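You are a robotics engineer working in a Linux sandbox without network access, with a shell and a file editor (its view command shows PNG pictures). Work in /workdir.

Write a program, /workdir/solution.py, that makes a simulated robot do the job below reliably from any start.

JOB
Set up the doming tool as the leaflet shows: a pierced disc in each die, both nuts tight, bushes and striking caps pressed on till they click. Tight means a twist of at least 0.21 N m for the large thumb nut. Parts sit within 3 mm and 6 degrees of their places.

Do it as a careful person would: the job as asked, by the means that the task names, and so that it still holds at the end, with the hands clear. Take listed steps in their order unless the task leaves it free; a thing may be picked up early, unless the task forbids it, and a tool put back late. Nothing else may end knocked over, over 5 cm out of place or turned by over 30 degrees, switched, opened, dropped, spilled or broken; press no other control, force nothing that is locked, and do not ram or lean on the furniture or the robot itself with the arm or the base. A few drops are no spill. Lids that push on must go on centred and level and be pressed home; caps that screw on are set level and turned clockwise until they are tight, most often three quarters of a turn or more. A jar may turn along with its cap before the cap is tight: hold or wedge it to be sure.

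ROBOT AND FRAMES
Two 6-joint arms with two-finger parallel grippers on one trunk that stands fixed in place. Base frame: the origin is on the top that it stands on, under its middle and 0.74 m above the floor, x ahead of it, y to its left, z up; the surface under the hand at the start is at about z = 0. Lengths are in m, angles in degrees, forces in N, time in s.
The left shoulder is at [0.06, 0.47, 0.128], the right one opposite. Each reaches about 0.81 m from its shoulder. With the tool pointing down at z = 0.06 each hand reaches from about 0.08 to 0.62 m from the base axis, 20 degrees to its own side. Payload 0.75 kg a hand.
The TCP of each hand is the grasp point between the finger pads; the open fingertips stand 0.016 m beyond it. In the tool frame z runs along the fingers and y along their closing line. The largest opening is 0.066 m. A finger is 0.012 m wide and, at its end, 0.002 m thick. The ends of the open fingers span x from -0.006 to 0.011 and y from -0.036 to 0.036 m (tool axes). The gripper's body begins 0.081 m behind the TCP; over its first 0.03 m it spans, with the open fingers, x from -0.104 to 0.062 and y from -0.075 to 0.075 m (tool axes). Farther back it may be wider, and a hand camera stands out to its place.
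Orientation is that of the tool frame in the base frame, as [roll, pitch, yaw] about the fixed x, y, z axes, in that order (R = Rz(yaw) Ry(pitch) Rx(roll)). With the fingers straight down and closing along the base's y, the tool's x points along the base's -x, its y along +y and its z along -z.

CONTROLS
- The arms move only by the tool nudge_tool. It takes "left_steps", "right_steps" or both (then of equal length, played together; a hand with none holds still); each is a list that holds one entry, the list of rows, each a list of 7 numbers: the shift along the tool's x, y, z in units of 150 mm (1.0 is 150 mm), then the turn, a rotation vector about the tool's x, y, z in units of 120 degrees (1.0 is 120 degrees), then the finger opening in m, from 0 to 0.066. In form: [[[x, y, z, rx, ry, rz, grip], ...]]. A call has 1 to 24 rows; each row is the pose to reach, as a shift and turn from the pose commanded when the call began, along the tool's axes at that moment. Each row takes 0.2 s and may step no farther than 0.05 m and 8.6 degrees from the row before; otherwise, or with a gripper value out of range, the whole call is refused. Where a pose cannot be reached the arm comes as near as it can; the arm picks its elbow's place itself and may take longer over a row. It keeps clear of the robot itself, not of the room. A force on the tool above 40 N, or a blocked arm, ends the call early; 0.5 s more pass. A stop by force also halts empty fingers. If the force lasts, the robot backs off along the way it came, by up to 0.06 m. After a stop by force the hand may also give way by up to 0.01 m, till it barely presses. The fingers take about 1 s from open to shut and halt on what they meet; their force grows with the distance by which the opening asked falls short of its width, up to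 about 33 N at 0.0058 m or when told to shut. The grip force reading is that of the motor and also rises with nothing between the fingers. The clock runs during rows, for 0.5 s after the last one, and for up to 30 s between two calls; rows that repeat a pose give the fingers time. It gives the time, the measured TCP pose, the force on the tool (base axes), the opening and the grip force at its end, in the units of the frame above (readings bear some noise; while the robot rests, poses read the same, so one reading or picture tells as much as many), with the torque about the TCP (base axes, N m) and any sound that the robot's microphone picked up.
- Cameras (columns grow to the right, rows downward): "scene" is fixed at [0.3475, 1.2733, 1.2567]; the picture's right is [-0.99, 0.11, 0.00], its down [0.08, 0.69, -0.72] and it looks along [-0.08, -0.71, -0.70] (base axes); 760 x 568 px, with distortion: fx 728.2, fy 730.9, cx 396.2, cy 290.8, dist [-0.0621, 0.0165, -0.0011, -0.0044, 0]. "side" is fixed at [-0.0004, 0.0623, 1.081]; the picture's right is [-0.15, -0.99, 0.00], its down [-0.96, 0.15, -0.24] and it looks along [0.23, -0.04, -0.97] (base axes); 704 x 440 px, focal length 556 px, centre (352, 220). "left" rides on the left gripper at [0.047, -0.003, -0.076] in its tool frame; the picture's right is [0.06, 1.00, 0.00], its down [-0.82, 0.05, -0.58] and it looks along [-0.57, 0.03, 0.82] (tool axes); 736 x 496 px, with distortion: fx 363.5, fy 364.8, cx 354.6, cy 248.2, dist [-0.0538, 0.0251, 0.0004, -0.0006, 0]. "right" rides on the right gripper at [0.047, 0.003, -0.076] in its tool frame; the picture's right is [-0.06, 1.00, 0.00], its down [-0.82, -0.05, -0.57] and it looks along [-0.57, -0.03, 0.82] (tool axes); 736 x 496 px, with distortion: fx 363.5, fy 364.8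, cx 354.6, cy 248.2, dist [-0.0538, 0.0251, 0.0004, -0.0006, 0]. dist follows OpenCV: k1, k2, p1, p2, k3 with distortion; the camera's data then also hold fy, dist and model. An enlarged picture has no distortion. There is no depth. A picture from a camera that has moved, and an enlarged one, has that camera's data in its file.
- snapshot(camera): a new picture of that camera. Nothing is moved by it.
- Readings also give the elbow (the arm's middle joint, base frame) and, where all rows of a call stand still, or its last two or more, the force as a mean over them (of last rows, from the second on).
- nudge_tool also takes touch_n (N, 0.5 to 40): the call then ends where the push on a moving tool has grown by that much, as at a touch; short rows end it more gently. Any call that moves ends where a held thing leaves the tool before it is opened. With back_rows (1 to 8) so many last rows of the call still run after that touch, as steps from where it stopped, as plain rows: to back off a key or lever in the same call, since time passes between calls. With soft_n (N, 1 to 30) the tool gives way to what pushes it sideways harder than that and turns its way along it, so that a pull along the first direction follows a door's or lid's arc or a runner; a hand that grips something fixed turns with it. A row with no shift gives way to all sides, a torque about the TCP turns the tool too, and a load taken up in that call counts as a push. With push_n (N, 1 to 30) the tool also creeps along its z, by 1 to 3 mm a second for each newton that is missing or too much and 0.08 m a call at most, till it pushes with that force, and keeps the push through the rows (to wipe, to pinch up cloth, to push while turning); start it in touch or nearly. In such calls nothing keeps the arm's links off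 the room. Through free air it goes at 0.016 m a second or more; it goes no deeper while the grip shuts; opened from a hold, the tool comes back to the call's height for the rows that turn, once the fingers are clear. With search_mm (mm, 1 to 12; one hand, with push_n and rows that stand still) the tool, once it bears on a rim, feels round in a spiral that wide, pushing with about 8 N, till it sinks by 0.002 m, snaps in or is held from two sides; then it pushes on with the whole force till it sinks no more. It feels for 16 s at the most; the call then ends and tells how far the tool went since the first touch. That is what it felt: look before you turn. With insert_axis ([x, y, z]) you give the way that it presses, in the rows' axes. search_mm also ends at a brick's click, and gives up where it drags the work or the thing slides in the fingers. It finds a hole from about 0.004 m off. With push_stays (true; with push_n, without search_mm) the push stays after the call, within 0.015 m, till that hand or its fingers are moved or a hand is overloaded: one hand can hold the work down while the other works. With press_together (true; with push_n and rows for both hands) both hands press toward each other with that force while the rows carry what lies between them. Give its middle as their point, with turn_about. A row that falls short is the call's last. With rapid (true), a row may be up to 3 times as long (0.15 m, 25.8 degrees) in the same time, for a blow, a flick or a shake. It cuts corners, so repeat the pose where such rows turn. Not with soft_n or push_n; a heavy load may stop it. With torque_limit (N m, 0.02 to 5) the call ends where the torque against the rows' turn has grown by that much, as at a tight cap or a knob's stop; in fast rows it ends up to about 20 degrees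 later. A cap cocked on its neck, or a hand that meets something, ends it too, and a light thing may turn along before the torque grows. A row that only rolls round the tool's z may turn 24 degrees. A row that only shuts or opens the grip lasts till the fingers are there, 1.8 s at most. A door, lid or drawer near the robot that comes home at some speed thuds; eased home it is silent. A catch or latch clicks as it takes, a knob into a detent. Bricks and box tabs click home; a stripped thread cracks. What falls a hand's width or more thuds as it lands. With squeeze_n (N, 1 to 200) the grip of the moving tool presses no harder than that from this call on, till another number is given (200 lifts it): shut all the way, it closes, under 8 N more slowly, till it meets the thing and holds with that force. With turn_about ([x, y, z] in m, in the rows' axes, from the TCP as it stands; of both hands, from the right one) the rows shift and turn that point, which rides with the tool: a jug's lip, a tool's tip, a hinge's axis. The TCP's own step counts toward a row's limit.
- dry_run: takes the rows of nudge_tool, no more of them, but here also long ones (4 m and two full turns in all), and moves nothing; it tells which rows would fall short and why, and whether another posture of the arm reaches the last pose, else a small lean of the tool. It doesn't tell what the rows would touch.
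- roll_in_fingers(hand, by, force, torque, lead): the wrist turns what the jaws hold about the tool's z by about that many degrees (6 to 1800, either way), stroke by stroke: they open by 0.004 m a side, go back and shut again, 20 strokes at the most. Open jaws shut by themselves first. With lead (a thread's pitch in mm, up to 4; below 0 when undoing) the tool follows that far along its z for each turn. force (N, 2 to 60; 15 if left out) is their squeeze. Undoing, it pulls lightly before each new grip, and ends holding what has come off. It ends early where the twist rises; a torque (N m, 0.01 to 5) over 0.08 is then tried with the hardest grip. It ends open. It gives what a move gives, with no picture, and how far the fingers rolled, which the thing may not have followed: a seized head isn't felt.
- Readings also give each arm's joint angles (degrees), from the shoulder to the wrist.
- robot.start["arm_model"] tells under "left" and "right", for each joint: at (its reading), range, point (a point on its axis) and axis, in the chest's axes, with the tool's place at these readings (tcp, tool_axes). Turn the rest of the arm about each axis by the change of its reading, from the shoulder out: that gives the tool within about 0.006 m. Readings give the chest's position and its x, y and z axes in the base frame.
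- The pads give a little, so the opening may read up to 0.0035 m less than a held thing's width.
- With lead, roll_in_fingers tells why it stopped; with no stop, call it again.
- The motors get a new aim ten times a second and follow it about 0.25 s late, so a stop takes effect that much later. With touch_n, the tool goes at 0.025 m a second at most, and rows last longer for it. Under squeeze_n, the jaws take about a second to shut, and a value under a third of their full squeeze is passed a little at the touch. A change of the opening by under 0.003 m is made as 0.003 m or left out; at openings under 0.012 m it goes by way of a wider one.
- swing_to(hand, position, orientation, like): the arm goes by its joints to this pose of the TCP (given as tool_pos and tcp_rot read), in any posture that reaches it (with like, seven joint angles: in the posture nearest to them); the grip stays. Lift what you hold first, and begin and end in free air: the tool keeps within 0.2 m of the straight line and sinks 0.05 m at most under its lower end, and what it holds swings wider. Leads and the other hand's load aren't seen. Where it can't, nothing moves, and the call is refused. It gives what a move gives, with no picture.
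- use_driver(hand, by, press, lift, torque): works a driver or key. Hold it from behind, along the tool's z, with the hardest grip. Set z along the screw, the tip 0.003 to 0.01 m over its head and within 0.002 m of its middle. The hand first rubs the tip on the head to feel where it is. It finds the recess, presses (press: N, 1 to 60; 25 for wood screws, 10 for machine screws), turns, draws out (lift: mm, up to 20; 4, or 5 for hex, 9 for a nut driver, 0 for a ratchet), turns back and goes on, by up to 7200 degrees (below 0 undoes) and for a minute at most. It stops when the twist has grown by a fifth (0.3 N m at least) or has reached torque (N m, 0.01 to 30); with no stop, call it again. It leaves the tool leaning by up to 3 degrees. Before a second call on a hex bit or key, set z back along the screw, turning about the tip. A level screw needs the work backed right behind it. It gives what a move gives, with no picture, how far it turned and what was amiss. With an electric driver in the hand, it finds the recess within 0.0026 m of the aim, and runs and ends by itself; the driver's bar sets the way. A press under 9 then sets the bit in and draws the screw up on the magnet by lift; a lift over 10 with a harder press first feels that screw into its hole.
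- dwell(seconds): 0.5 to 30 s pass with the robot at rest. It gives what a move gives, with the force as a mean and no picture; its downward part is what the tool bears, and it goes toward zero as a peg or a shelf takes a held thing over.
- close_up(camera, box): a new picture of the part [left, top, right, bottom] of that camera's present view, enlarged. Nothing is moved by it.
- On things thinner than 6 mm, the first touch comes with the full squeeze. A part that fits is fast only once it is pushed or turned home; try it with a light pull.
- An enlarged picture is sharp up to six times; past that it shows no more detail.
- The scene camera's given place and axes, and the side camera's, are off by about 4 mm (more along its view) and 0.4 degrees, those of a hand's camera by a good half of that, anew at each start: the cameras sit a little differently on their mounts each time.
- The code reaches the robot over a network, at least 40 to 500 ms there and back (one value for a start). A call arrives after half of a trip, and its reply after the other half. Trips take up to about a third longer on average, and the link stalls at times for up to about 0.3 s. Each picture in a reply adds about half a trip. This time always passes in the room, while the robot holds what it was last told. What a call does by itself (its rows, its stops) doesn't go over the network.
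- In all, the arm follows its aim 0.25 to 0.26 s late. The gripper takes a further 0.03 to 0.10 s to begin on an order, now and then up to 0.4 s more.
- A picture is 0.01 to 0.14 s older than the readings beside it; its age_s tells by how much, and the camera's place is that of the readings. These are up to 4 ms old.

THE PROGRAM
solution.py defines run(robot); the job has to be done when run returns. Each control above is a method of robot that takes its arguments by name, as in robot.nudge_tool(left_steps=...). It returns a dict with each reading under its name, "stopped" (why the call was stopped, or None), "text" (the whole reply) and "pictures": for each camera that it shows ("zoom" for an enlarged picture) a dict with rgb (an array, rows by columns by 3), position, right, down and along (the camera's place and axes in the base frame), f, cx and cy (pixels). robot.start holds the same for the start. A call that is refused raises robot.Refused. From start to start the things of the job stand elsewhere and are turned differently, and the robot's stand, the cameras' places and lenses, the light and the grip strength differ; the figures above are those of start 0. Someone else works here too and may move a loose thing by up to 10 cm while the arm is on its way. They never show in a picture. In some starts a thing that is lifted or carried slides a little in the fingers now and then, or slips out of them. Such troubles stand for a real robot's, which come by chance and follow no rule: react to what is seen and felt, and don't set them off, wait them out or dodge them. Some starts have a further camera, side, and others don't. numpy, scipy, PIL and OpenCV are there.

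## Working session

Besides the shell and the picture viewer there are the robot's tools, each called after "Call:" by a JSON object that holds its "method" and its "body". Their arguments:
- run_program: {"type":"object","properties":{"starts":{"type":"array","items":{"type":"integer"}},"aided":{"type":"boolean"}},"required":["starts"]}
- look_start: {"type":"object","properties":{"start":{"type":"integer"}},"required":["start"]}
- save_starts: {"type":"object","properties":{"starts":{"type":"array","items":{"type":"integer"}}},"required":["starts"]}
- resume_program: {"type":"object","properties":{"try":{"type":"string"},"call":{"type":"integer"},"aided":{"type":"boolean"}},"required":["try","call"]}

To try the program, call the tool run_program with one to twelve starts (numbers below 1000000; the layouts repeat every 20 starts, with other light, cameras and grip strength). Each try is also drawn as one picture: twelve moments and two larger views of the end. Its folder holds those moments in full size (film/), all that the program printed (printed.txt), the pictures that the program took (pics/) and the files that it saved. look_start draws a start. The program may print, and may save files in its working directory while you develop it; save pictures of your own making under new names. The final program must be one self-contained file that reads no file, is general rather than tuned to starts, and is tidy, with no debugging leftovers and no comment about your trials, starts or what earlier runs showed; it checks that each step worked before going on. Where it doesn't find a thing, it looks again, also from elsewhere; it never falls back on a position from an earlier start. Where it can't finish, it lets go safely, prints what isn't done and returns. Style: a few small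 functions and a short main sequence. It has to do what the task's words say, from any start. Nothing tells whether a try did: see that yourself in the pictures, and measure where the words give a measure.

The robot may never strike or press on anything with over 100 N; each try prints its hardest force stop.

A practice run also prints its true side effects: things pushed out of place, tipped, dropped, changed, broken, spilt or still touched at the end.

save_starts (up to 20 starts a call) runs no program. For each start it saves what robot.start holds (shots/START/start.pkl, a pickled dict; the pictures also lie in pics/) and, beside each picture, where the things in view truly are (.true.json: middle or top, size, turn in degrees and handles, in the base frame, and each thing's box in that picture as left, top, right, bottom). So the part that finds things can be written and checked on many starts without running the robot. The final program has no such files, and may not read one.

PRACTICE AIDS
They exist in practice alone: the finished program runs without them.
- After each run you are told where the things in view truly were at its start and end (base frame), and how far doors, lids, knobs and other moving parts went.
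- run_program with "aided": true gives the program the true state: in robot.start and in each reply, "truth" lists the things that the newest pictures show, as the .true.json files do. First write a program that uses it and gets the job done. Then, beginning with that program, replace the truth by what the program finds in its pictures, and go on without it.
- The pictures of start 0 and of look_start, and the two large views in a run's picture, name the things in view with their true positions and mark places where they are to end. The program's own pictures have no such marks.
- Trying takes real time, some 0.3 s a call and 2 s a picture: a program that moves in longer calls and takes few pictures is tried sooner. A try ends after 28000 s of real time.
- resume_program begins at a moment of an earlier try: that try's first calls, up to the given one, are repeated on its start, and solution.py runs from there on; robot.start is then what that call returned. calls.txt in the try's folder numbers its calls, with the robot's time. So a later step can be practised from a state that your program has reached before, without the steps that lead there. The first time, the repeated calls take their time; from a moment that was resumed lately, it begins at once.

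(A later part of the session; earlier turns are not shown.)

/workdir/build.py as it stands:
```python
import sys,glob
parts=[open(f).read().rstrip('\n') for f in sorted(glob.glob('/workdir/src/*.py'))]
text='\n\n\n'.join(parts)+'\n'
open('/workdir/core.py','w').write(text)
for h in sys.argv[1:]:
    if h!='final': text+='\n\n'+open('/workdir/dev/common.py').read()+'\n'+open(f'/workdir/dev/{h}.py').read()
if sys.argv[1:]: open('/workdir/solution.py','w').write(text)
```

```bash
cd /workdir && echo '{}' > dev/resume.json && python3 build.py full && python3 -c "import solution" ; rm -f log.txt; cat m.py
```

```text
import sys,glob,cv2,numpy as np
# m.py run pattern... : montage of overlays
run=sys.argv[1]; F=[]
for p in sys.argv[2:]:
    if not p.startswith('-'): F+=sorted(glob.glob(f'/workdir/runs/{run}/o*{p}*.jpg'))
w=int(([a[2:] for a in sys.argv if a.startswith('-w')] or [736])[0]); cols=int(([a[2:] for a in sys.argv if a.startswith('-c')] or [2])[0]); z='-z' in sys.argv
O=[]
for f in F:
    o=cv2.imread(f)
    if z: o=o[:640,256:1216]
    o=cv2.resize(o,(w,w*o.shape[0]//o.shape[1]),interpolation=cv2.INTER_AREA); cv2.putText(o,f.split('/')[-1][1:-4],(5,16),0,0.55,(0,255,255),1,cv2.LINE_AA); O.append(o)
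while len(O)%cols: O.append(np.zeros_like(O[0]))
cv2.imwrite('/workdir/v/a.png',np.vstack([np.hstack(O[i:i+cols]) for i in range(0,len(O),cols)]))
```

Call:
{"method": "run_program", "body": {"starts": [0,2,5,13]}}

```text
start 0: the program ran to its end; ended at 1328 s after 820 calls; force stops 2, the hardest at 40 N; side effects: none; picture: runs/030_start0/film.png
truly, at the start (base frame, m): die bolster middle [0.328, -0.013, 0.046], turned -89.0 degrees; guide plate middle [0.333, -0.365, 0.026], turned -5.0 degrees; cup die middle [0.43, 0.332, 0.024], turned -90.0 degrees; pierced disc middle [0.35, 0.355, 0.024], turned -90.0 degrees; post sleeve middle [0.355, 0.178, 0.03], turned 39.0 degrees; thick washer middle [0.285, 0.365, 0.021], turned -90.0 degrees; doming punch middle [0.409, -0.11, 0.018], turned 175.0 degrees; cup die middle [0.43, 0.228, 0.024], turned -90.0 degrees; pierced disc middle [0.35, 0.28, 0.024], turned -90.0 degrees; post sleeve middle [0.257, 0.184, 0.03], turned 41.0 degrees; thick washer middle [0.285, 0.25, 0.021], turned -90.0 degrees; doming punch middle [0.429, -0.288, 0.044], turned -95.0 degrees; large thumb nut middle [0.243, 0.325, 0.017], turned -90.0 degrees; guide bush middle [0.334, -0.2, 0.02], turned -140.0 degrees; striking cap middle [0.235, -0.18, 0.019], turned 144.0 degrees; large thumb nut middle [0.404, 0.151, 0.008], turned 11.0 degrees
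truly, at the end (base frame, m): die bolster middle [0.328, -0.014, 0.046], turned -89.0 degrees; guide plate middle [0.328, -0.013, 0.065], turned 91.0 degrees; pierced disc middle [0.329, -0.048, 0.046], turned 76.0 degrees; post sleeve middle [0.33, -0.112, 0.039], turned 51.0 degrees; thick washer middle [0.33, -0.111, 0.072], turned 83.0 degrees; doming punch middle [0.33, -0.05, 0.082], turned 66.0 degrees; cup die middle [0.327, 0.022, 0.033], turned -89.0 degrees; pierced disc middle [0.328, 0.022, 0.046], turned -116.0 degrees; post sleeve middle [0.327, 0.085, 0.039], turned 40.0 degrees; thick washer middle [0.326, 0.085, 0.072], turned -111.0 degrees; doming punch middle [0.328, 0.022, 0.082], turned -64.0 degrees; large thumb nut middle [0.327, 0.084, 0.081], turned -142.0 degrees; guide bush middle [0.328, 0.023, 0.071], turned -124.0 degrees; striking cap middle [0.33, -0.049, 0.118], turned 145.0 degrees; large thumb nut middle [0.33, -0.111, 0.081], turned -21.0 degrees; guide bush middle [0.329, -0.049, 0.071], turned -65.0 degrees

start 2: the program ran to its end; ended at 1391 s after 870 calls; force stops 0; side effects: none; picture: runs/030_start2/film.png
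truly, at the start (base frame, m): die bolster middle [0.274, -0.098, 0.046], turned 40.0 degrees; guide plate middle [0.33, -0.446, 0.026], turned -5.0 degrees; cup die middle [0.423, 0.229, 0.024], turned -87.0 degrees; pierced disc middle [0.342, 0.247, 0.024], turned -87.0 degrees; post sleeve middle [0.281, 0.186, 0.03], turned 84.0 degrees; thick washer middle [0.276, 0.253, 0.021], turned -87.0 degrees; doming punch middle [0.431, -0.284, 0.044], turned -95.0 degrees; cup die middle [0.436, 0.11, 0.024], turned -123.0 degrees; pierced disc middle [0.346, 0.172, 0.024], turned -87.0 degrees; post sleeve middle [0.308, 0.087, 0.03], turned -120.0 degrees; thick washer middle [0.283, 0.138, 0.021], turned -87.0 degrees; doming punch middle [0.424, -0.368, 0.044], turned -95.0 degrees; large thumb nut middle [0.237, 0.211, 0.017], turned -87.0 degrees; guide bush middle [0.344, -0.276, 0.02], turned -95.0 degrees; striking cap middle [0.259, -0.269, 0.019], turned -95.0 degrees; large thumb nut middle [0.226, 0.106, 0.017], turned -54.0 degrees
truly, at the end (base frame, m): die bolster middle [0.274, -0.098, 0.046], turned 40.0 degrees; guide plate middle [0.274, -0.098, 0.065], turned 40.0 degrees; cup die middle [0.246, -0.121, 0.033], turned -138.0 degrees; pierced disc middle [0.247, -0.124, 0.047], turned -2.0 degrees; post sleeve middle [0.198, -0.16, 0.039], turned 120.0 degrees; thick washer middle [0.35, -0.035, 0.072], turned -113.0 degrees; doming punch middle [0.245, -0.12, 0.083], turned -100.0 degrees; cup die middle [0.302, -0.074, 0.033], turned 111.0 degrees; pierced disc middle [0.302, -0.073, 0.046], turned 104.0 degrees; post sleeve middle [0.349, -0.035, 0.039], turned -98.0 degrees; thick washer middle [0.199, -0.161, 0.072], turned -61.0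 degrees; doming punch middle [0.301, -0.075, 0.082], turned -86.0 degrees; large thumb nut middle [0.35, -0.035, 0.081], turned -129.0 degrees; guide bush middle [0.246, -0.121, 0.071], turned -54.0 degrees; striking cap middle [0.244, -0.118, 0.119], turned -54.0 degrees; large thumb nut middle [0.199, -0.16, 0.081], turned -82.0 degrees

start 5: the program ran to its end; ended at 1033 s after 672 calls; force stops 0; side effects: none; picture: runs/030_start5/film.png
truly, at the start (base frame, m): die bolster middle [0.229, 0.028, 0.046], turned 7.0 degrees; guide plate middle [0.28, -0.317, 0.026], turned -1.0 degrees; cup die middle [0.38, 0.382, 0.024], turned -90.0 degrees; pierced disc middle [0.3, 0.405, 0.024], turned -90.0 degrees; post sleeve middle [0.3, 0.252, 0.03], turned -90.0 degrees; thick washer middle [0.235, 0.415, 0.021], turned -90.0 degrees; doming punch middle [0.379, -0.081, 0.035], turned -111.0 degrees; cup die middle [0.38, 0.278, 0.024], turned -90.0 degrees; pierced disc middle [0.3, 0.33, 0.024], turned -90.0 degrees; post sleeve middle [0.31, 0.201, 0.021], turned 47.0 degrees; thick washer middle [0.235, 0.3, 0.021], turned -90.0 degrees; doming punch middle [0.37, -0.234, 0.044], turned -91.0 degrees; large thumb nut middle [0.199, 0.231, 0.017], turned -4.0 degrees; guide bush middle [0.313, -0.16, 0.02], turned -178.0 degrees; striking cap middle [0.208, -0.166, 0.019], turned -148.0 degrees; large thumb nut middle [0.221, 0.341, 0.017], turned -94.0 degrees
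truly, at the end (base frame, m): die bolster middle [0.229, 0.029, 0.046], turned 7.0 degrees; guide plate middle [0.229, 0.029, 0.065], turned 7.0 degrees; cup die middle [0.193, 0.024, 0.033], turned -67.0 degrees; pierced disc middle [0.192, 0.024, 0.046], turned -128.0 degrees; post sleeve middle [0.326, 0.041, 0.039], turned -85.0 degrees; thick washer middle [0.132, 0.017, 0.072], turned -99.0 degrees; doming punch middle [0.193, 0.024, 0.082], turned -88.0 degrees; cup die middle [0.264, 0.033, 0.033], turned -66.0 degrees; pierced disc middle [0.264, 0.033, 0.046], turned -95.0 degrees; post sleeve middle [0.132, 0.017, 0.039], turned 33.0 degrees; thick washer middle [0.326, 0.041, 0.072], turned -106.0 degrees; doming punch middle [0.265, 0.033, 0.082], turned -9.0 degrees; large thumb nut middle [0.326, 0.041, 0.081], turned 4.0 degrees; guide bush middle [0.194, 0.024, 0.071], turned -170.0 degrees; striking cap middle [0.193, 0.024, 0.118], turned -126.0 degrees; large thumb nut middle [0.132, 0.017, 0.081], turned -65.0 degrees

start 13: the program ran to its end; ended at 266 s after 132 calls; force stops 0; side effects: none; picture: runs/030_start13/film.png
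truly, at the start (base frame, m): die bolster middle [0.319, -0.143, 0.046], turned 34.0 degrees; guide plate middle [0.351, -0.506, 0.026], turned 1.0 degrees; cup die middle [0.415, 0.157, 0.024], turned 174.0 degrees; pierced disc middle [0.35, 0.205, 0.024], turned -90.0 degrees; post sleeve middle [0.42, 0.218, 0.03], turned 131.0 degrees; thick washer middle [0.285, 0.215, 0.021], turned -90.0 degrees; doming punch middle [0.436, -0.335, 0.044], turned -89.0 degrees; cup die middle [0.431, 0.035, 0.024], turned -21.0 degrees; pierced disc middle [0.35, 0.13, 0.024], turned -90.0 degrees; post sleeve middle [0.223, 0.049, 0.03], turned -43.0 degrees; thick washer middle [0.285, 0.1, 0.021], turned -90.0 degrees; doming punch middle [0.437, -0.42, 0.044], turned -89.0 degrees; large thumb nut middle [0.246, 0.153, 0.017], turned 72.0 degrees; guide bush middle [0.348, -0.336, 0.02], turned -89.0 degrees; striking cap middle [0.263, -0.338, 0.019], turned -89.0 degrees; large thumb nut middle [0.306, 0.002, 0.008], turned -127.0 degrees
truly, at the end (base frame, m): die bolster middle [0.319, -0.143, 0.046], turned 34.0 degrees; guide plate middle [0.351, -0.506, 0.026], turned 1.0 degrees; cup die middle [0.289, -0.163, 0.033], turned 117.0 degrees; pierced disc middle [0.35, 0.205, 0.024], turned -90.0 degrees; post sleeve middle [0.42, 0.218, 0.03], turned 132.0 degrees; thick washer middle [0.285, 0.215, 0.021], turned -90.0 degrees; doming punch middle [0.436, -0.335, 0.044], turned -89.0 degrees; cup die middle [0.349, -0.122, 0.033], turned -31.0 degrees; pierced disc middle [0.352, -0.121, 0.047], turned -64.0 degrees; post sleeve middle [0.223, 0.049, 0.03], turned -43.0 degrees; thick washer middle [0.285, 0.1, 0.021], turned -90.0 degrees; doming punch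 middle [0.437, -0.42, 0.044], turned -89.0 degrees; large thumb nut middle [0.246, 0.153, 0.017], turned 72.0 degrees; guide bush middle [0.348, -0.336, 0.02], turned -89.0 degrees; striking cap middle [0.263, -0.338, 0.019], turned -89.0 degrees; large thumb nut middle [0.306, 0.002, 0.008], turned -127.0 degrees
```

```bash
cd /workdir; cat runs/030_start13/log.txt | cut -c1-220 | tail -n 60; cat runs/030_start13/printed.txt | tail -5
```

```text
  34   71s l  found pla[345,-509,25]0.73 sle[419,215,29]1.47 sle[220,48,30]1.44 bus[343,-339,20]1.36 bus[344,-424,19]1.35 cap[242,-416,17]1.35 cap[258,-340,17]1.32 nut[303,0,7]1.31 nut[244,151,16]1.30 die[414,154,23]1.41
== checkpoint 34 survey 06:02:31
  34   71s r  leg die [428.5 31.7 23.1] lean 0 tool 20 pitch 20 cost 0.9 
  40  104s r die check [-1.1 0.5 0.2][0.0 -0.2 0.0] 1.03
  43  110s r die grip open 55.1 [-0.2 0.8 24.9]
  47  117s r die hand [-0.8 0.0 -0.6][-0.0 -0.2 0.0] 0.92 0.94 
  47  117s r bolster assembly [-0.1 0.2 0.1][-0.0 0.0 -0.0] 0.58
  49  120s r die hand [0.1 -0.2 -0.3][-0.1 0.2 0.0] 0.86 0.87 
  49  120s r bolster assembly [-0.0 -0.2 -0.1][-0.0 0.0 -0.1] 0.59
  57  131s r  lowered  [-0.0 -1.1 7.0]-2 [-1.0 0.2 2.9]-2 [-0.3 1.1 1.5]6 [-0.2 1.1 1.4]6 [0.2 1.7 1.4]8 55.1
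  61  135s r die seat [-0.3 -0.6 0.4][0.6 0.6 -0.1] 1.12
  61  135s r bolster assembly [0.3 -0.1 -0.2][0.0 0.0 0.1] 0.66
== checkpoint 61 die 06:03:45
  61  135s l  leg die [413.7 154.0 23.0] lean 1 tool 1 pitch 0 cost 2.5 STAGE [180.0 -20.0 0.0][0.0 0.0 1.0]
  66  148s l die check [-0.6 0.1 0.2][0.0 0.9 0.0] 1.29
  69  154s l die grip open 55.6 [2.9 -2.9 24.4]
  73  161s l die hand [0.3 0.2 -0.3][0.2 0.4 -0.0] 1.19 1.20 
  75  163s l die hand [-0.5 -0.0 -0.5][0.0 -0.2 0.0] 1.15 1.17 
  77  167s l  lowered  [0.0 0.4 3.5]-1 [0.2 -0.3 -0.1]3 55.6
  81  171s l die check [-0.0 -0.4 -0.4][0.1 0.4 0.4] 1.37
  81  171s r  leg die [180.1 -20.4 14.6] lean 0 tool 0 pitch 0 cost 0.0 
  86  185s r die check [-1.3 -1.8 1.9][0.4 0.7 -0.2] 1.28
  89  190s r die grip open 55.4 [0.5 2.8 24.8]
  93  198s r die hand [-1.0 -0.3 -1.0][-0.1 0.5 0.0] 0.71 0.78 
  93  198s r bolster assembly [-0.4 -0.2 0.4][0.0 0.0 0.0] 0.71
  95  200s r die hand [0.0 0.0 -0.2][-0.1 -0.3 0.0] 0.74 0.83 
  95  200s r bolster assembly [0.1 -0.1 0.3][0.0 0.0 -0.0] 0.65
 102  210s r  lowered  [-0.7 0.5 7.9]-2 [0.6 -1.0 4.0]-2 [-0.4 0.1 0.5]0 [-0.4 0.1 0.4]2 55.4
 106  214s r die seat [-1.0 -0.1 0.4][0.4 1.2 -0.2] 1.32
 106  214s r bolster assembly [-0.2 -0.1 -0.1][0.0 -0.0 -0.1] 0.73
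== checkpoint 106 die 06:05:22
 106  214s r  leg disc [348.3 127.9 24.3] lean 1 tool 30 pitch 30 cost 3.2 
 109  223s r disc check [-2.3 -0.5 0.4][2.0 0.4 -0.0] 1.12
 112  229s r disc grip open 40.0 [-0.8 -4.2 10.0]
 116  237s r disc hand [-5.8 -0.1 -0.2][0.2 -0.1 -0.1] 1.02 1.14 
 116  237s r bolster assembly [-0.1 -0.0 -0.2][0.0 0.0 -0.0] 0.51
 118  239s r disc hand [-0.1 -0.0 -0.0][-0.0 -1.3 0.0] 1.05 1.12 
 118  239s r bolster assembly [0.1 0.3 -0.0][0.0 -0.0 -0.0] 0.53
   STOP 125 nudge_tool stopped in row 3 (right hand): the held thing left the tool; the commanded pose is now the measured one
disc: stopped in row 3 (right hand): the held thing left the tool; the commanded pose is now the measured one
disc: it can't be set down as it is held
disc: it can't be set down as it is held
disc: it can't be set down as it is held
disc: it can't be set down as it is held
disc: it can't be set down as it is held
disc: it can't be set down as it is held
disc: it can't be set down as it is held
disc: it can't be set down as it is held
disc: it can't be set down as it is held
disc: it can't be set down as it is held
disc: it can't be set down as it is held
GAVE UP gave up on a disc
```

```bash
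cd /workdir && for s in 0 2 5; do echo "--- $s"; grep -v -E " (check|hand|assembly|grip|stroke|lowered|press|leg|seat) |checkpoint" runs/030_start$s/log.txt | cut -c1-260; done
```

```text
--- 0
  35   63s l  found pla[331,-367,25]0.81 sle[355,177,30]1.43 sle[257,184,31]1.39 bus[339,-282,19]1.44 bus[332,-202,20]1.42 cap[232,-182,18]1.42 cap[236,-257,17]1.41 nut[244,325,17]1.30 nut[404,149,8]1.27 die[431,226,23]1.38 die[432,330,23]1.33 pun[427,-290,45]
washer: it isn't where it should be
 285  428s l  found bus[339,-282,19]1.44 bus[332,-202,20]1.42 cap[232,-182,18]1.42 cap[236,-257,17]1.41 nut[244,325,17]1.30 nut[404,149,8]1.27 pun[427,-290,45]1.47 pun[407,-109,18]T90:1.41 was[287,364,22]1.45 
washer: it doesn't sit in its seat
 331  514s r  found bus[339,-282,19]1.44 bus[332,-202,20]1.42 cap[232,-182,18]1.42 cap[236,-257,17]1.41 nut[244,325,17]1.30 nut[404,149,8]1.27 pun[427,-290,45]1.47 pun[407,-109,18]T90:1.41 
   HEARD 599 snap
   HEARD 634 snap
   STOP 672 nudge_tool stopped in row 4 (left hand): the force on the tool passed its limit at 40 N (the readings are from after the 
punch: stopped in row 4 (left hand): the force on the tool passed its limit at 40 N (the readings are from after the stop); the commanded pose is now the measured one
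   STOP 673 nudge_tool stopped in row 4 (left hand): the force on the tool passed its limit at 40 N (the readings are from after the 
punch: stopped in row 4 (left hand): the force on the tool passed its limit at 40 N (the readings are from after the stop); the commanded pose is now the measured one
 702 1146s r  found cap[232,-182,18]1.42 cap[236,-257,17]1.41 pun[200,38,19]T91:1.41 
   HEARD 783 snap
   HEARD 815 snap
DONE
--- 2
  34   63s l  found pla[327,-449,26]0.80 sle[282,185,29]1.47 sle[308,86,29]1.42 bus[334,-364,20]1.42 bus[342,-279,20]1.41 cap[257,-271,17]1.43 cap[238,-367,17]1.42 nut[227,105,16]1.28 nut[238,209,15]1.25 die[425,226,24]1.35 die[437,107,24]1.33 pun[430,-287,47]
disc: it doesn't sit in its seat
 143  263s r  found pla[327,-449,26]0.80 sle[282,185,29]1.47 sle[308,86,29]1.42 bus[334,-364,20]1.42 bus[342,-279,20]1.41 cap[257,-271,17]1.43 cap[238,-367,17]1.42 nut[227,105,16]1.28 nut[238,209,15]1.25 pun[430,-287,47]1.46 pun[422,-372,47]1.41 was[284,137,21
washer: it doesn't sit in its seat
 297  500s r  found bus[334,-364,20]1.42 bus[342,-279,20]1.41 cap[257,-271,17]1.43 cap[238,-367,17]1.42 nut[227,105,16]1.28 nut[238,209,15]1.25 pun[430,-287,47]1.46 pun[422,-372,47]1.41 
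bush: it doesn't go in
 645 1086s l  found bus[342,-279,20]1.41 cap[257,-271,17]1.43 cap[238,-367,17]1.42 pun[430,-287,47]1.46 pun[422,-372,47]1.41 bus[180,-19,12]1.42 
   HEARD 703 snap
   HEARD 739 snap
   HEARD 822 snap
   HEARD 865 snap
DONE
--- 5
  35   61s l  found pla[276,-316,26]0.85 sle[293,253,29]1.42 sle[303,201,22]1.26 bus[307,-158,21]1.42 bus[277,-231,20]1.40 cap[202,-165,17]1.46 cap[192,-229,18]1.30 nut[192,232,16]1.30 nut[214,342,16]1.24 die[373,279,23]1.43 die[374,383,22]1.35 pun[365,-232,47
   HEARD 515 snap
   HEARD 549 snap
   HEARD 617 snap
   HEARD 667 snap
DONE
```

```bash
cd /workdir && sed -n '1,400p' runs/030_start0/log.txt | grep -v -E "found" | cut -c1-200 | awk 'NR>=60' | grep -v " assembly " | head -210
```

```text
== checkpoint 156 disc 06:06:28
 156  243s l  leg sleeve [257.2 183.7 30.6] lean 1 tool 1 pitch 0 cost 0.0 
 159  251s l sleeve check [0.7 -0.9 0.4][-0.5 -0.8 0.0] 1.29
 162  255s l sleeve grip open 22.6 [1.7 -3.3 34.0]
 166  260s l sleeve hand [-0.4 0.2 0.0][0.1 0.1 -0.0] 1.09 1.10 
 168  262s l sleeve hand [-0.2 0.1 0.4][-0.2 -0.3 -0.0] 1.12 1.13 
 180  278s l  lowered  [-0.5 -1.1 72.1]3 [-0.5 -0.8 68.2]4 [-0.3 -0.4 53.8]4 [0.5 0.5 39.4]3 [-0.3 0.5 27.6]6 [-0.2 0.7 14.4]6 [-0.2 0.9 1.0]6 [-0.2 0.9 0.9]8 [-0.2 0.8 0.8]12 22.6
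 184  282s l sleeve seat [-1.4 0.9 0.2][-0.0 0.6 0.0] 0.99
== checkpoint 184 sleeve 06:07:23
 184  282s l  leg sleeve [355.3 176.8 30.3] lean 1 tool 30 pitch 30 cost 2.1 
 187  287s l sleeve check [0.4 -1.9 0.3][-1.9 1.0 -0.1] 1.16
 192  294s l sleeve grip open 21.8 [-0.8 0.9 33.6]
 196  300s l sleeve hand [-0.3 -0.2 0.6][0.1 0.5 -0.0] 1.13 1.19 
 198  301s l sleeve hand [0.1 0.1 0.2][0.0 -1.9 -0.0] 1.18 1.18 
 200  303s l sleeve hand [-0.2 0.2 0.3][-0.0 -0.0 0.0] 1.17 1.16 
 210  317s l  lowered  [0.1 -0.2 74.8]2 [0.5 -0.6 71.8]4 [-0.1 -0.7 68.6]3 [-0.9 -0.4 51.3]4 [0.1 -0.1 34.4]-1 [-0.2 -0.4 20.1]4 [0.4 -0.2 7.7]6 [0.2 -0.3 0.9]7 [0.4 -0.5 0.7]11 [0.5 -0.9 0.6]12 21.8
 214  321s l sleeve seat [0.5 -1.0 1.1][-1.3 -0.3 -0.0] 1.15
== checkpoint 214 sleeve 06:08:20
 214  321s r  leg plate [331.0 -367.3 24.5] lean 0 tool 0 pitch 0 cost 0.0 
 219  332s r plate check [0.2 -0.2 0.5][0.6 0.2 0.0] 1.36
 222  337s r plate grip open 57.3 [4.2 -0.9 12.9]
 226  344s r plate hand [-0.8 -0.9 0.2][-0.2 0.6 0.0] 1.20 1.21 
 228  346s r plate hand [-0.1 -0.1 0.5][-0.2 -0.0 -0.1] 1.25 1.24 
 237  357s r  lowered  [0.4 0.5 29.1]1 [-0.3 -1.3 24.5]0 [-0.9 -2.2 11.7]0 [-0.1 -1.0 4.2]2 [-0.0 -0.8 1.8]0 [-0.0 -0.9 1.4]2 [-0.1 -0.8 0.6]2 57.3
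 241  361s r plate seat [-0.1 -0.8 0.4][0.1 0.8 0.1] 1.29
== checkpoint 241 plate 06:09:14
 241  361s l  leg washer [285.8 249.3 21.9] lean 0 tool 0 pitch 0 cost 0.0 
 246  371s l washer check [0.6 -0.6 0.3][0.4 0.3 0.0] 1.04
 249  376s l washer grip open 23.0 [1.9 -3.5 13.2]
 253  381s l washer hand [0.9 0.1 -0.4][-0.0 5.5 0.0] 0.90 1.09 SLID
 255  383s l washer hand [0.1 -0.1 0.0][-0.0 0.2 0.0] 1.07 1.08 
 262  392s l  lowered  [0.3 -0.6 19.4]2 [1.2 -1.1 17.7]7 [1.0 -0.2 13.9]4 [1.0 -0.0 1.1]6 [1.0 -0.0 1.1]7 [1.1 0.0 1.0]12 22.6
 266  396s l washer seat [-0.2 1.5 1.4][-0.9 -0.7 -0.0] 1.08
== checkpoint 266 washer 06:10:02
 266  396s l  leg washer [286.7 364.4 21.7] lean 0 tool 20 pitch 20 cost 3.0 
 269  402s l washer check [1.1 -0.3 -1.3][0.1 0.4 -0.2] 0.74
washer: it isn't where it should be
 285  428s l washer seat [3.6 2.6 0.7][-0.5 -0.2 -0.0] 0.20
 285  428s l  leg washer [286.8 364.4 21.6] lean 0 tool 20 pitch 20 cost 3.0 
 288  438s l washer check [1.1 -0.2 -1.5][0.0 0.3 -0.1] 1.15
 291  444s l washer grip open 23.0 [5.2 -3.7 10.7]
 297  459s l washer hand [-0.5 0.6 -0.2][-0.0 -0.1 -0.0] 1.26 1.25 
 299  461s l washer hand [-0.4 0.0 -0.3][-0.0 -0.1 -0.0] 1.25 1.22 
 308  472s l  lowered  [1.1 -1.2 21.0]1 [-0.9 0.5 14.5]2 [-0.0 0.5 13.5]2 [-0.3 0.8 1.6]3 [-0.2 0.8 1.5]2 [-0.1 0.7 1.5]6 22.6
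 312  476s l washer seat [0.1 0.5 -1.5][-0.1 -0.0 0.0] 0.36
washer: it doesn't sit in its seat
 331  514s r washer seat [-0.1 0.6 -0.2][-0.7 -0.9 0.0] 1.39
== checkpoint 331 washer 06:12:06
 331  514s l  leg nut [244.3 324.6 16.5] lean 1 tool 1 pitch 0 cost 0.0 
 337  528s l nut check [2.1 -0.7 -1.6][-0.4 -1.9 0.1] 1.04
 340  532s l nut grip open 28.5 [2.7 -2.1 19.9]
 344  538s l nut hand [-0.8 0.1 0.5][0.0 0.4 -0.0] 0.85 0.98 
 346  540s l nut hand [-0.2 -0.0 0.1][-0.1 0.0 0.0] 0.82 0.99 
 350  545s l  lowered  [-0.1 -0.2 13.9]3 [-0.1 -0.1 8.9]3 [0.5 -0.7 5.1]3 [0.8 -1.0 -0.5]3 28.5
 354  549s l nut seat [0.6 -0.3 -1.5][-0.1 -0.7 -0.0] 1.06
 358  556s l nut check [-0.9 1.2 1.8][0.3 -0.2 0.0] 0.95
 363  568s l nut stroke [-0.9 -0.4 18.8] 140 []
 367  573s l nut check [0.1 -0.3 -0.5][0.2 -0.2 -0.0] 1.01
 372  587s l nut stroke [-1.7 -0.2 17.1] 140 []
 376  593s l nut check [0.1 -0.4 -0.3][0.2 -0.2 0.0] 1.06
 382  605s l nut stroke [-1.5 0.4 16.9] 140 []
 386  610s l nut check [-0.1 0.4 -1.3][0.2 -0.3 0.0] 1.05
 392  626s l nut stroke [-1.6 0.1 18.4] 140 []
 396  631s l nut check [0.0 -0.2 -0.6][0.3 -0.2 -0.0] 1.07
 402  646s l nut stroke [-1.6 0.4 18.4] 140 []
 406  651s l nut check [-0.2 -0.2 -0.8][0.2 -0.1 -0.0] 1.05
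 411  663s l nut stroke [-0.2 0.1 18.6] 140 []
 415  669s l nut check [0.2 0.3 -1.9][0.3 -0.1 -0.0] 1.08
 423  685s l nut stroke [-0.9 -0.4 16.1] 140 []
 427  690s l nut check [-0.0 -0.4 -0.0][0.1 -0.3 0.0] 1.07
 436  706s l nut stroke [2.7 0.4 16.2] 128 [54.0 51.0 48.9]
 440  712s l nut check [0.1 0.6 -1.8][0.2 -0.2 0.0] 1.06
== checkpoint 440 nut 06:16:23
 440  712s l  leg nut [404.1 149.2 7.7] lean 2 tool 28 pitch 30 cost 2.1 
 444  722s l nut check [0.2 -1.6 -0.1][-1.2 1.5 0.0] 1.23
 448  728s l nut grip open 28.9 [-1.9 2.0 18.9]
 452  734s l nut hand [0.3 0.1 0.0][0.0 -0.2 -0.0] 0.85 0.83 
 454  736s l nut hand [0.2 -0.2 -0.0][0.0 -0.2 -0.0] 0.83 0.85 
 460  743s l  lowered  [-0.8 0.0 6.9]-0 [-0.2 -0.3 6.2]6 [-0.1 -0.5 5.4]7 28.9
 463  746s l nut hand [-0.5 -0.0 0.1][0.0 0.3 -0.0] 0.83 0.81 
 465  748s l nut hand [0.2 -0.0 0.1][0.0 0.1 -0.0] 0.82 0.83 
 470  754s l  lowered  [0.2 0.6 10.0]1 [0.5 -0.5 8.8]5 [0.0 -0.5 6.2]4 [-0.2 -0.1 0.3]6 28.9
 474  757s l nut seat [0.5 -1.0 -0.8][0.7 0.3 -0.0] 0.95
 480  772s r nut check [-0.0 0.1 -1.8][-0.0 0.1 0.0] 1.06
 487  790s r nut stroke [0.9 -1.6 14.8] 140 []
 491  795s r nut check [0.1 0.3 -0.6][0.0 0.2 0.0] 1.10
 497  808s r nut stroke [0.8 -2.7 17.5] 140 []
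 501  814s r nut check [0.0 -0.3 -1.2][-0.1 0.1 -0.0] 1.06
 506  827s r nut stroke [0.7 -2.0 17.8] 140 []
 510  833s r nut check [-0.2 -0.1 -1.1][-0.3 0.2 -0.0] 1.02
 515  844s r nut stroke [1.2 -2.3 18.2] 140 []
 519  850s r nut check [-0.3 0.2 -0.9][-0.1 0.1 0.0] 0.99
 525  864s r nut stroke [1.4 -2.6 17.4] 140 []
 529  870s r nut check [0.4 -0.0 -0.9][-0.1 0.3 -0.0] 1.09
 535  883s r nut stroke [1.1 -4.0 17.8] 140 []
 539  888s r nut check [0.1 -0.0 -1.0][-0.2 0.2 -0.0] 1.13
 547  907s r nut stroke [0.6 -1.6 16.2] 140 []
 551  913s r nut check [0.1 0.4 -0.5][-0.1 0.1 -0.0] 1.12
 558  926s r nut stroke [0.8 -2.0 17.3] 136 [46.0 49.1 52.1]
 562  932s r nut check [-0.0 -0.4 -1.4][-0.2 0.1 -0.0] 1.12
== checkpoint 562 nut 06:20:57
 562  932s r  leg bush [332.1 -202.3 19.8] lean 0 tool 10 pitch 10 cost 0.2 
 566  940s r bush check [1.0 0.3 -0.3][0.3 -0.0 -0.1] 1.28
 569  945s r bush grip open 51.5 [0.4 1.8 27.9]
 573  951s r bush hand [-0.6 -0.7 0.6][-0.3 -1.1 0.1] 1.20 1.19 
 575  952s r bush hand [0.3 0.1 -0.2][-0.1 0.1 0.0] 1.20 1.20 
 581  960s r  lowered  [-0.2 -0.0 7.8]1 [0.1 -0.5 5.3]1 [-0.0 -0.2 3.1]2 [-0.1 0.3 0.4]2 51.5
 585  963s r bush seat [0.0 -0.0 0.2][0.5 0.8 -0.1] 1.28
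 590  974s l bush check [-0.6 1.9 -0.5][0.6 0.4 -0.1] 1.20
 594  979s l  press  [0.3 -0.3 0.7]11 43.7
 595  980s l  press  [0.3 -0.3 0.6]12 43.7
 596  982s l  press  [0.3 -0.3 0.6]16 43.7
 597  983s l  press  [0.3 -0.2 0.4]15 43.7
 598  985s l  press  [0.2 -0.2 0.2]22 43.7
   HEARD 599 snap
 599  986s l  press  [0.2 0.1 -0.4]21 43.7
== checkpoint 600 bush 06:21:51
 600  988s r  leg bush [338.8 -282.4 19.3] lean 0 tool 0 pitch 0 cost 0.0 
 605  997s r bush check [0.4 -0.2 0.1][-0.2 0.8 -0.1] 1.32
 608 1002s r bush grip open 51.5 [3.5 2.2 28.8]
 612 1008s r bush hand [-1.0 -0.2 -0.2][-0.6 -0.7 -0.0] 1.22 1.22 
 614 1010s r bush hand [0.0 -0.2 -0.3][0.0 0.7 0.0] 1.24 1.24 
 618 1015s r  lowered  [0.4 0.4 10.6]3 [-0.4 -0.5 7.5]2 [-0.5 0.1 2.8]4 [-0.2 -0.3 0.2]2 51.5
 622 1019s r bush seat [-0.4 -0.9 0.2][-0.1 1.0 0.0] 1.27
 625 1022s r bush check [-0.3 0.3 -0.1][0.2 0.6 -0.0] 1.29
 629 1027s r  press  [-0.2 0.6 0.3]9 43.7
 630 1028s r  press  [0.0 0.6 0.2]9 43.7
 631 1030s r  press  [0.1 0.7 0.1]17 43.7
 632 1031s r  press  [0.1 0.4 -0.1]16 43.7
 633 1032s r  press  [0.3 0.4 -0.6]22 43.7
   HEARD 634 snap
 634 1034s r  press  [-0.3 0.5 -1.2]26 43.7
== checkpoint 635 bush 06:22:44
 635 1036s r  leg punch [426.7 -290.5 45.0] lean 0 tool 10 pitch 10 cost 0.2 
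 638 1043s r punch check [0.1 -1.0 -0.3][-0.3 0.7 -0.0] 1.42
 641 1047s r punch grip open 35.5 [1.9 1.3 56.7]
 645 1053s r punch hand [-0.2 -0.5 0.3][-0.2 0.7 0.0] 1.18 1.20 
 647 1055s r punch hand [0.2 -0.0 0.0][-0.1 0.3 0.0] 0.95 0.95 
 656 1066s r  lowered  [-0.9 -0.6 37.4]-5 [-0.1 0.1 33.7]-2 [-0.3 -0.8 29.8]-2 [-0.2 -0.7 14.7]-0 [0.7 0.3 2.3]-1 [0.5 0.3 -0.1]2 35.5
 660 1069s r punch seat [-0.3 -0.8 0.8][-0.3 0.2 -0.0] 1.39
== checkpoint 660 punch 06:23:14
 660 1069s l  leg punch [407.2 -109.2 17.5] lean 90 tool 40 pitch 50 cost 6.9 
 665 1085s l punch check [-1.4 -1.0 0.6][-0.6 -0.2 -0.9] 1.41
 670 1092s l punch grip open 35.1 [6.3 49.3 9.7]
   STOP 672 nudge_tool stopped in row 4 (left hand): the force on the tool passed its limit at 40 N (the readings are from after the 
punch: stopped in row 4 (left hand): the force on the tool passed its limit at 40 N (the readings are from after the stop); the commanded pose is now the measured one
   STOP 673 nudge_tool stopped in row 4 (left hand): the force on the tool passed its limit at 40 N (the readings are from after the 
punch: stopped in row 4 (left hand): the force on the tool passed its limit at 40 N (the readings are from after the stop); the commanded pose is now the measured one
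 676 1103s l punch hand [0.4 -0.4 0.2][0.3 0.6 0.4] 1.37 1.37 
 678 1105s l punch hand [0.4 0.2 0.3][0.1 -0.0 0.1] 1.42 1.43 
 682 1110s l  lowered  [-0.3 0.4 2.7]0 [-0.7 -0.6 1.3]3 [-0.6 -0.8 1.6]4 [0.3 -1.8 2.2]6 35.1
 686 1114s l punch check [0.6 -1.6 1.4][-0.5 -0.2 0.3] 1.27
 702 1146s l  leg punch [200.4 38.3 19.1] lean 91 tool 52 pitch 40 cost 6.5 
 708 1165s l punch check [-1.3 -1.5 1.1][-0.3 -0.1 -0.2] 1.39
 712 1171s l punch grip open 35.5 [-14.5 49.8 5.3]
 717 1183s l punch hand [0.9 0.0 -0.4][-0.1 -0.1 -0.1] 1.54 1.12 
 719 1185s l punch hand [0.0 -0.1 -0.1][-0.0 0.0 -0.0] 1.56 1.56 
 727 1195s l  lowered  [0.2 1.1 34.3]-5 [0.5 -1.2 33.6]-2 [0.7 -2.7 29.8]-0 [1.9 -2.7 29.7]11 [2.1 -2.8 29.7]5 35.5
 730 1198s l punch hand [0.3 -0.1 -0.1][0.2 -0.6 0.2] 1.47 1.19 
 732 1200s l punch hand [-0.4 -0.2 -0.0][-0.1 0.1 -0.1] 1.43 1.47 
 738 1208s l  lowered  [-0.6 -0.0 37.9]-1 [-0.7 -0.4 34.4]0 [0.5 0.5 30.2]0 [-0.2 -0.3 15.8]-0 [-0.6 0.6 0.8]-1 [-0.1 -0.0 0.4]2 35.5
 742 1212s l punch seat [-0.6 -0.2 0.6][-0.0 0.9 -0.0] 1.51
== checkpoint 742 punch 06:25:19
 742 1212s r  leg cap [236.3 -257.5 17.2] lean 2 tool 9 pitch 10 cost 0.2 
 748 1226s r cap check [-0.5 0.4 -0.7][-1.0 -1.0 0.1] 1.22
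 752 1232s r cap grip open 36.3 [1.2 0.4 19.2]
 756 1238s r cap hand [-0.8 -0.7 0.2][0.0 0.6 -0.0] 1.15 1.17 
 758 1240s r cap hand [0.0 -0.0 0.0][-0.1 0.2 0.0] 1.14 1.17 
 763 1246s r  lowered  [-0.4 -0.3 10.1]2 [-0.1 0.1 7.3]3 [0.1 0.7 4.7]2 [-0.1 0.1 1.3]2 [-0.1 -0.2 0.2]3 36.3
 767 1249s r cap seat [0.5 -0.1 0.2][-0.3 0.0 -0.0] 1.17
 772 1261s l cap check [-0.2 1.5 -1.8][1.0 -0.4 -0.2] 1.16
 778 1268s l  press  [0.8 -0.5 5.2]8 12.5
 779 1269s l  press  [0.8 -0.4 5.2]9 12.5
 780 1271s l  press  [0.9 0.6 4.9]12 12.5
 781 1272s l  press  [0.9 1.0 4.8]16 12.5
 782 1274s l  press  [0.4 2.2 4.8]16 12.5
   HEARD 783 snap
 783 1275s l  press  [1.0 1.4 3.9]24 12.5
== checkpoint 784 cap 06:26:27
 784 1276s r  leg cap [232.1 -181.9 17.7] lean 1 tool 1 pitch 0 cost 0.0 
 789 1287s r cap check [-0.2 0.6 -0.4][0.3 -1.0 -0.0] 1.25
 793 1293s r cap grip open 36.7 [1.7 2.6 17.9]
 797 1298s r cap hand [-1.6 -0.8 0.5][-0.0 0.6 -0.0] 1.19 1.23 
 799 1300s r cap hand [0.4 -0.0 -0.1][-0.1 -0.0 -0.0] 1.16 1.17 
 802 1304s r  lowered  [-0.4 -0.5 9.0]2 [-0.1 -0.4 4.6]3 [0.2 -0.1 0.4]4 36.7
 806 1307s r cap seat [0.2 -0.6 -0.4][0.1 0.0 -0.0] 1.24
 809 1311s r cap check [0.7 0.0 -0.8][-0.8 -0.2 0.1] 1.24
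 813 1316s r  press  [0.3 0.7 3.8]14 11.7
 814 1317s r  press  [0.7 0.7 4.0]15 11.7
   HEARD 815 snap
 815 1319s r  press  [0.4 -0.1 2.8]13 11.7
== checkpoint 816 cap 06:27:18
DONE
```

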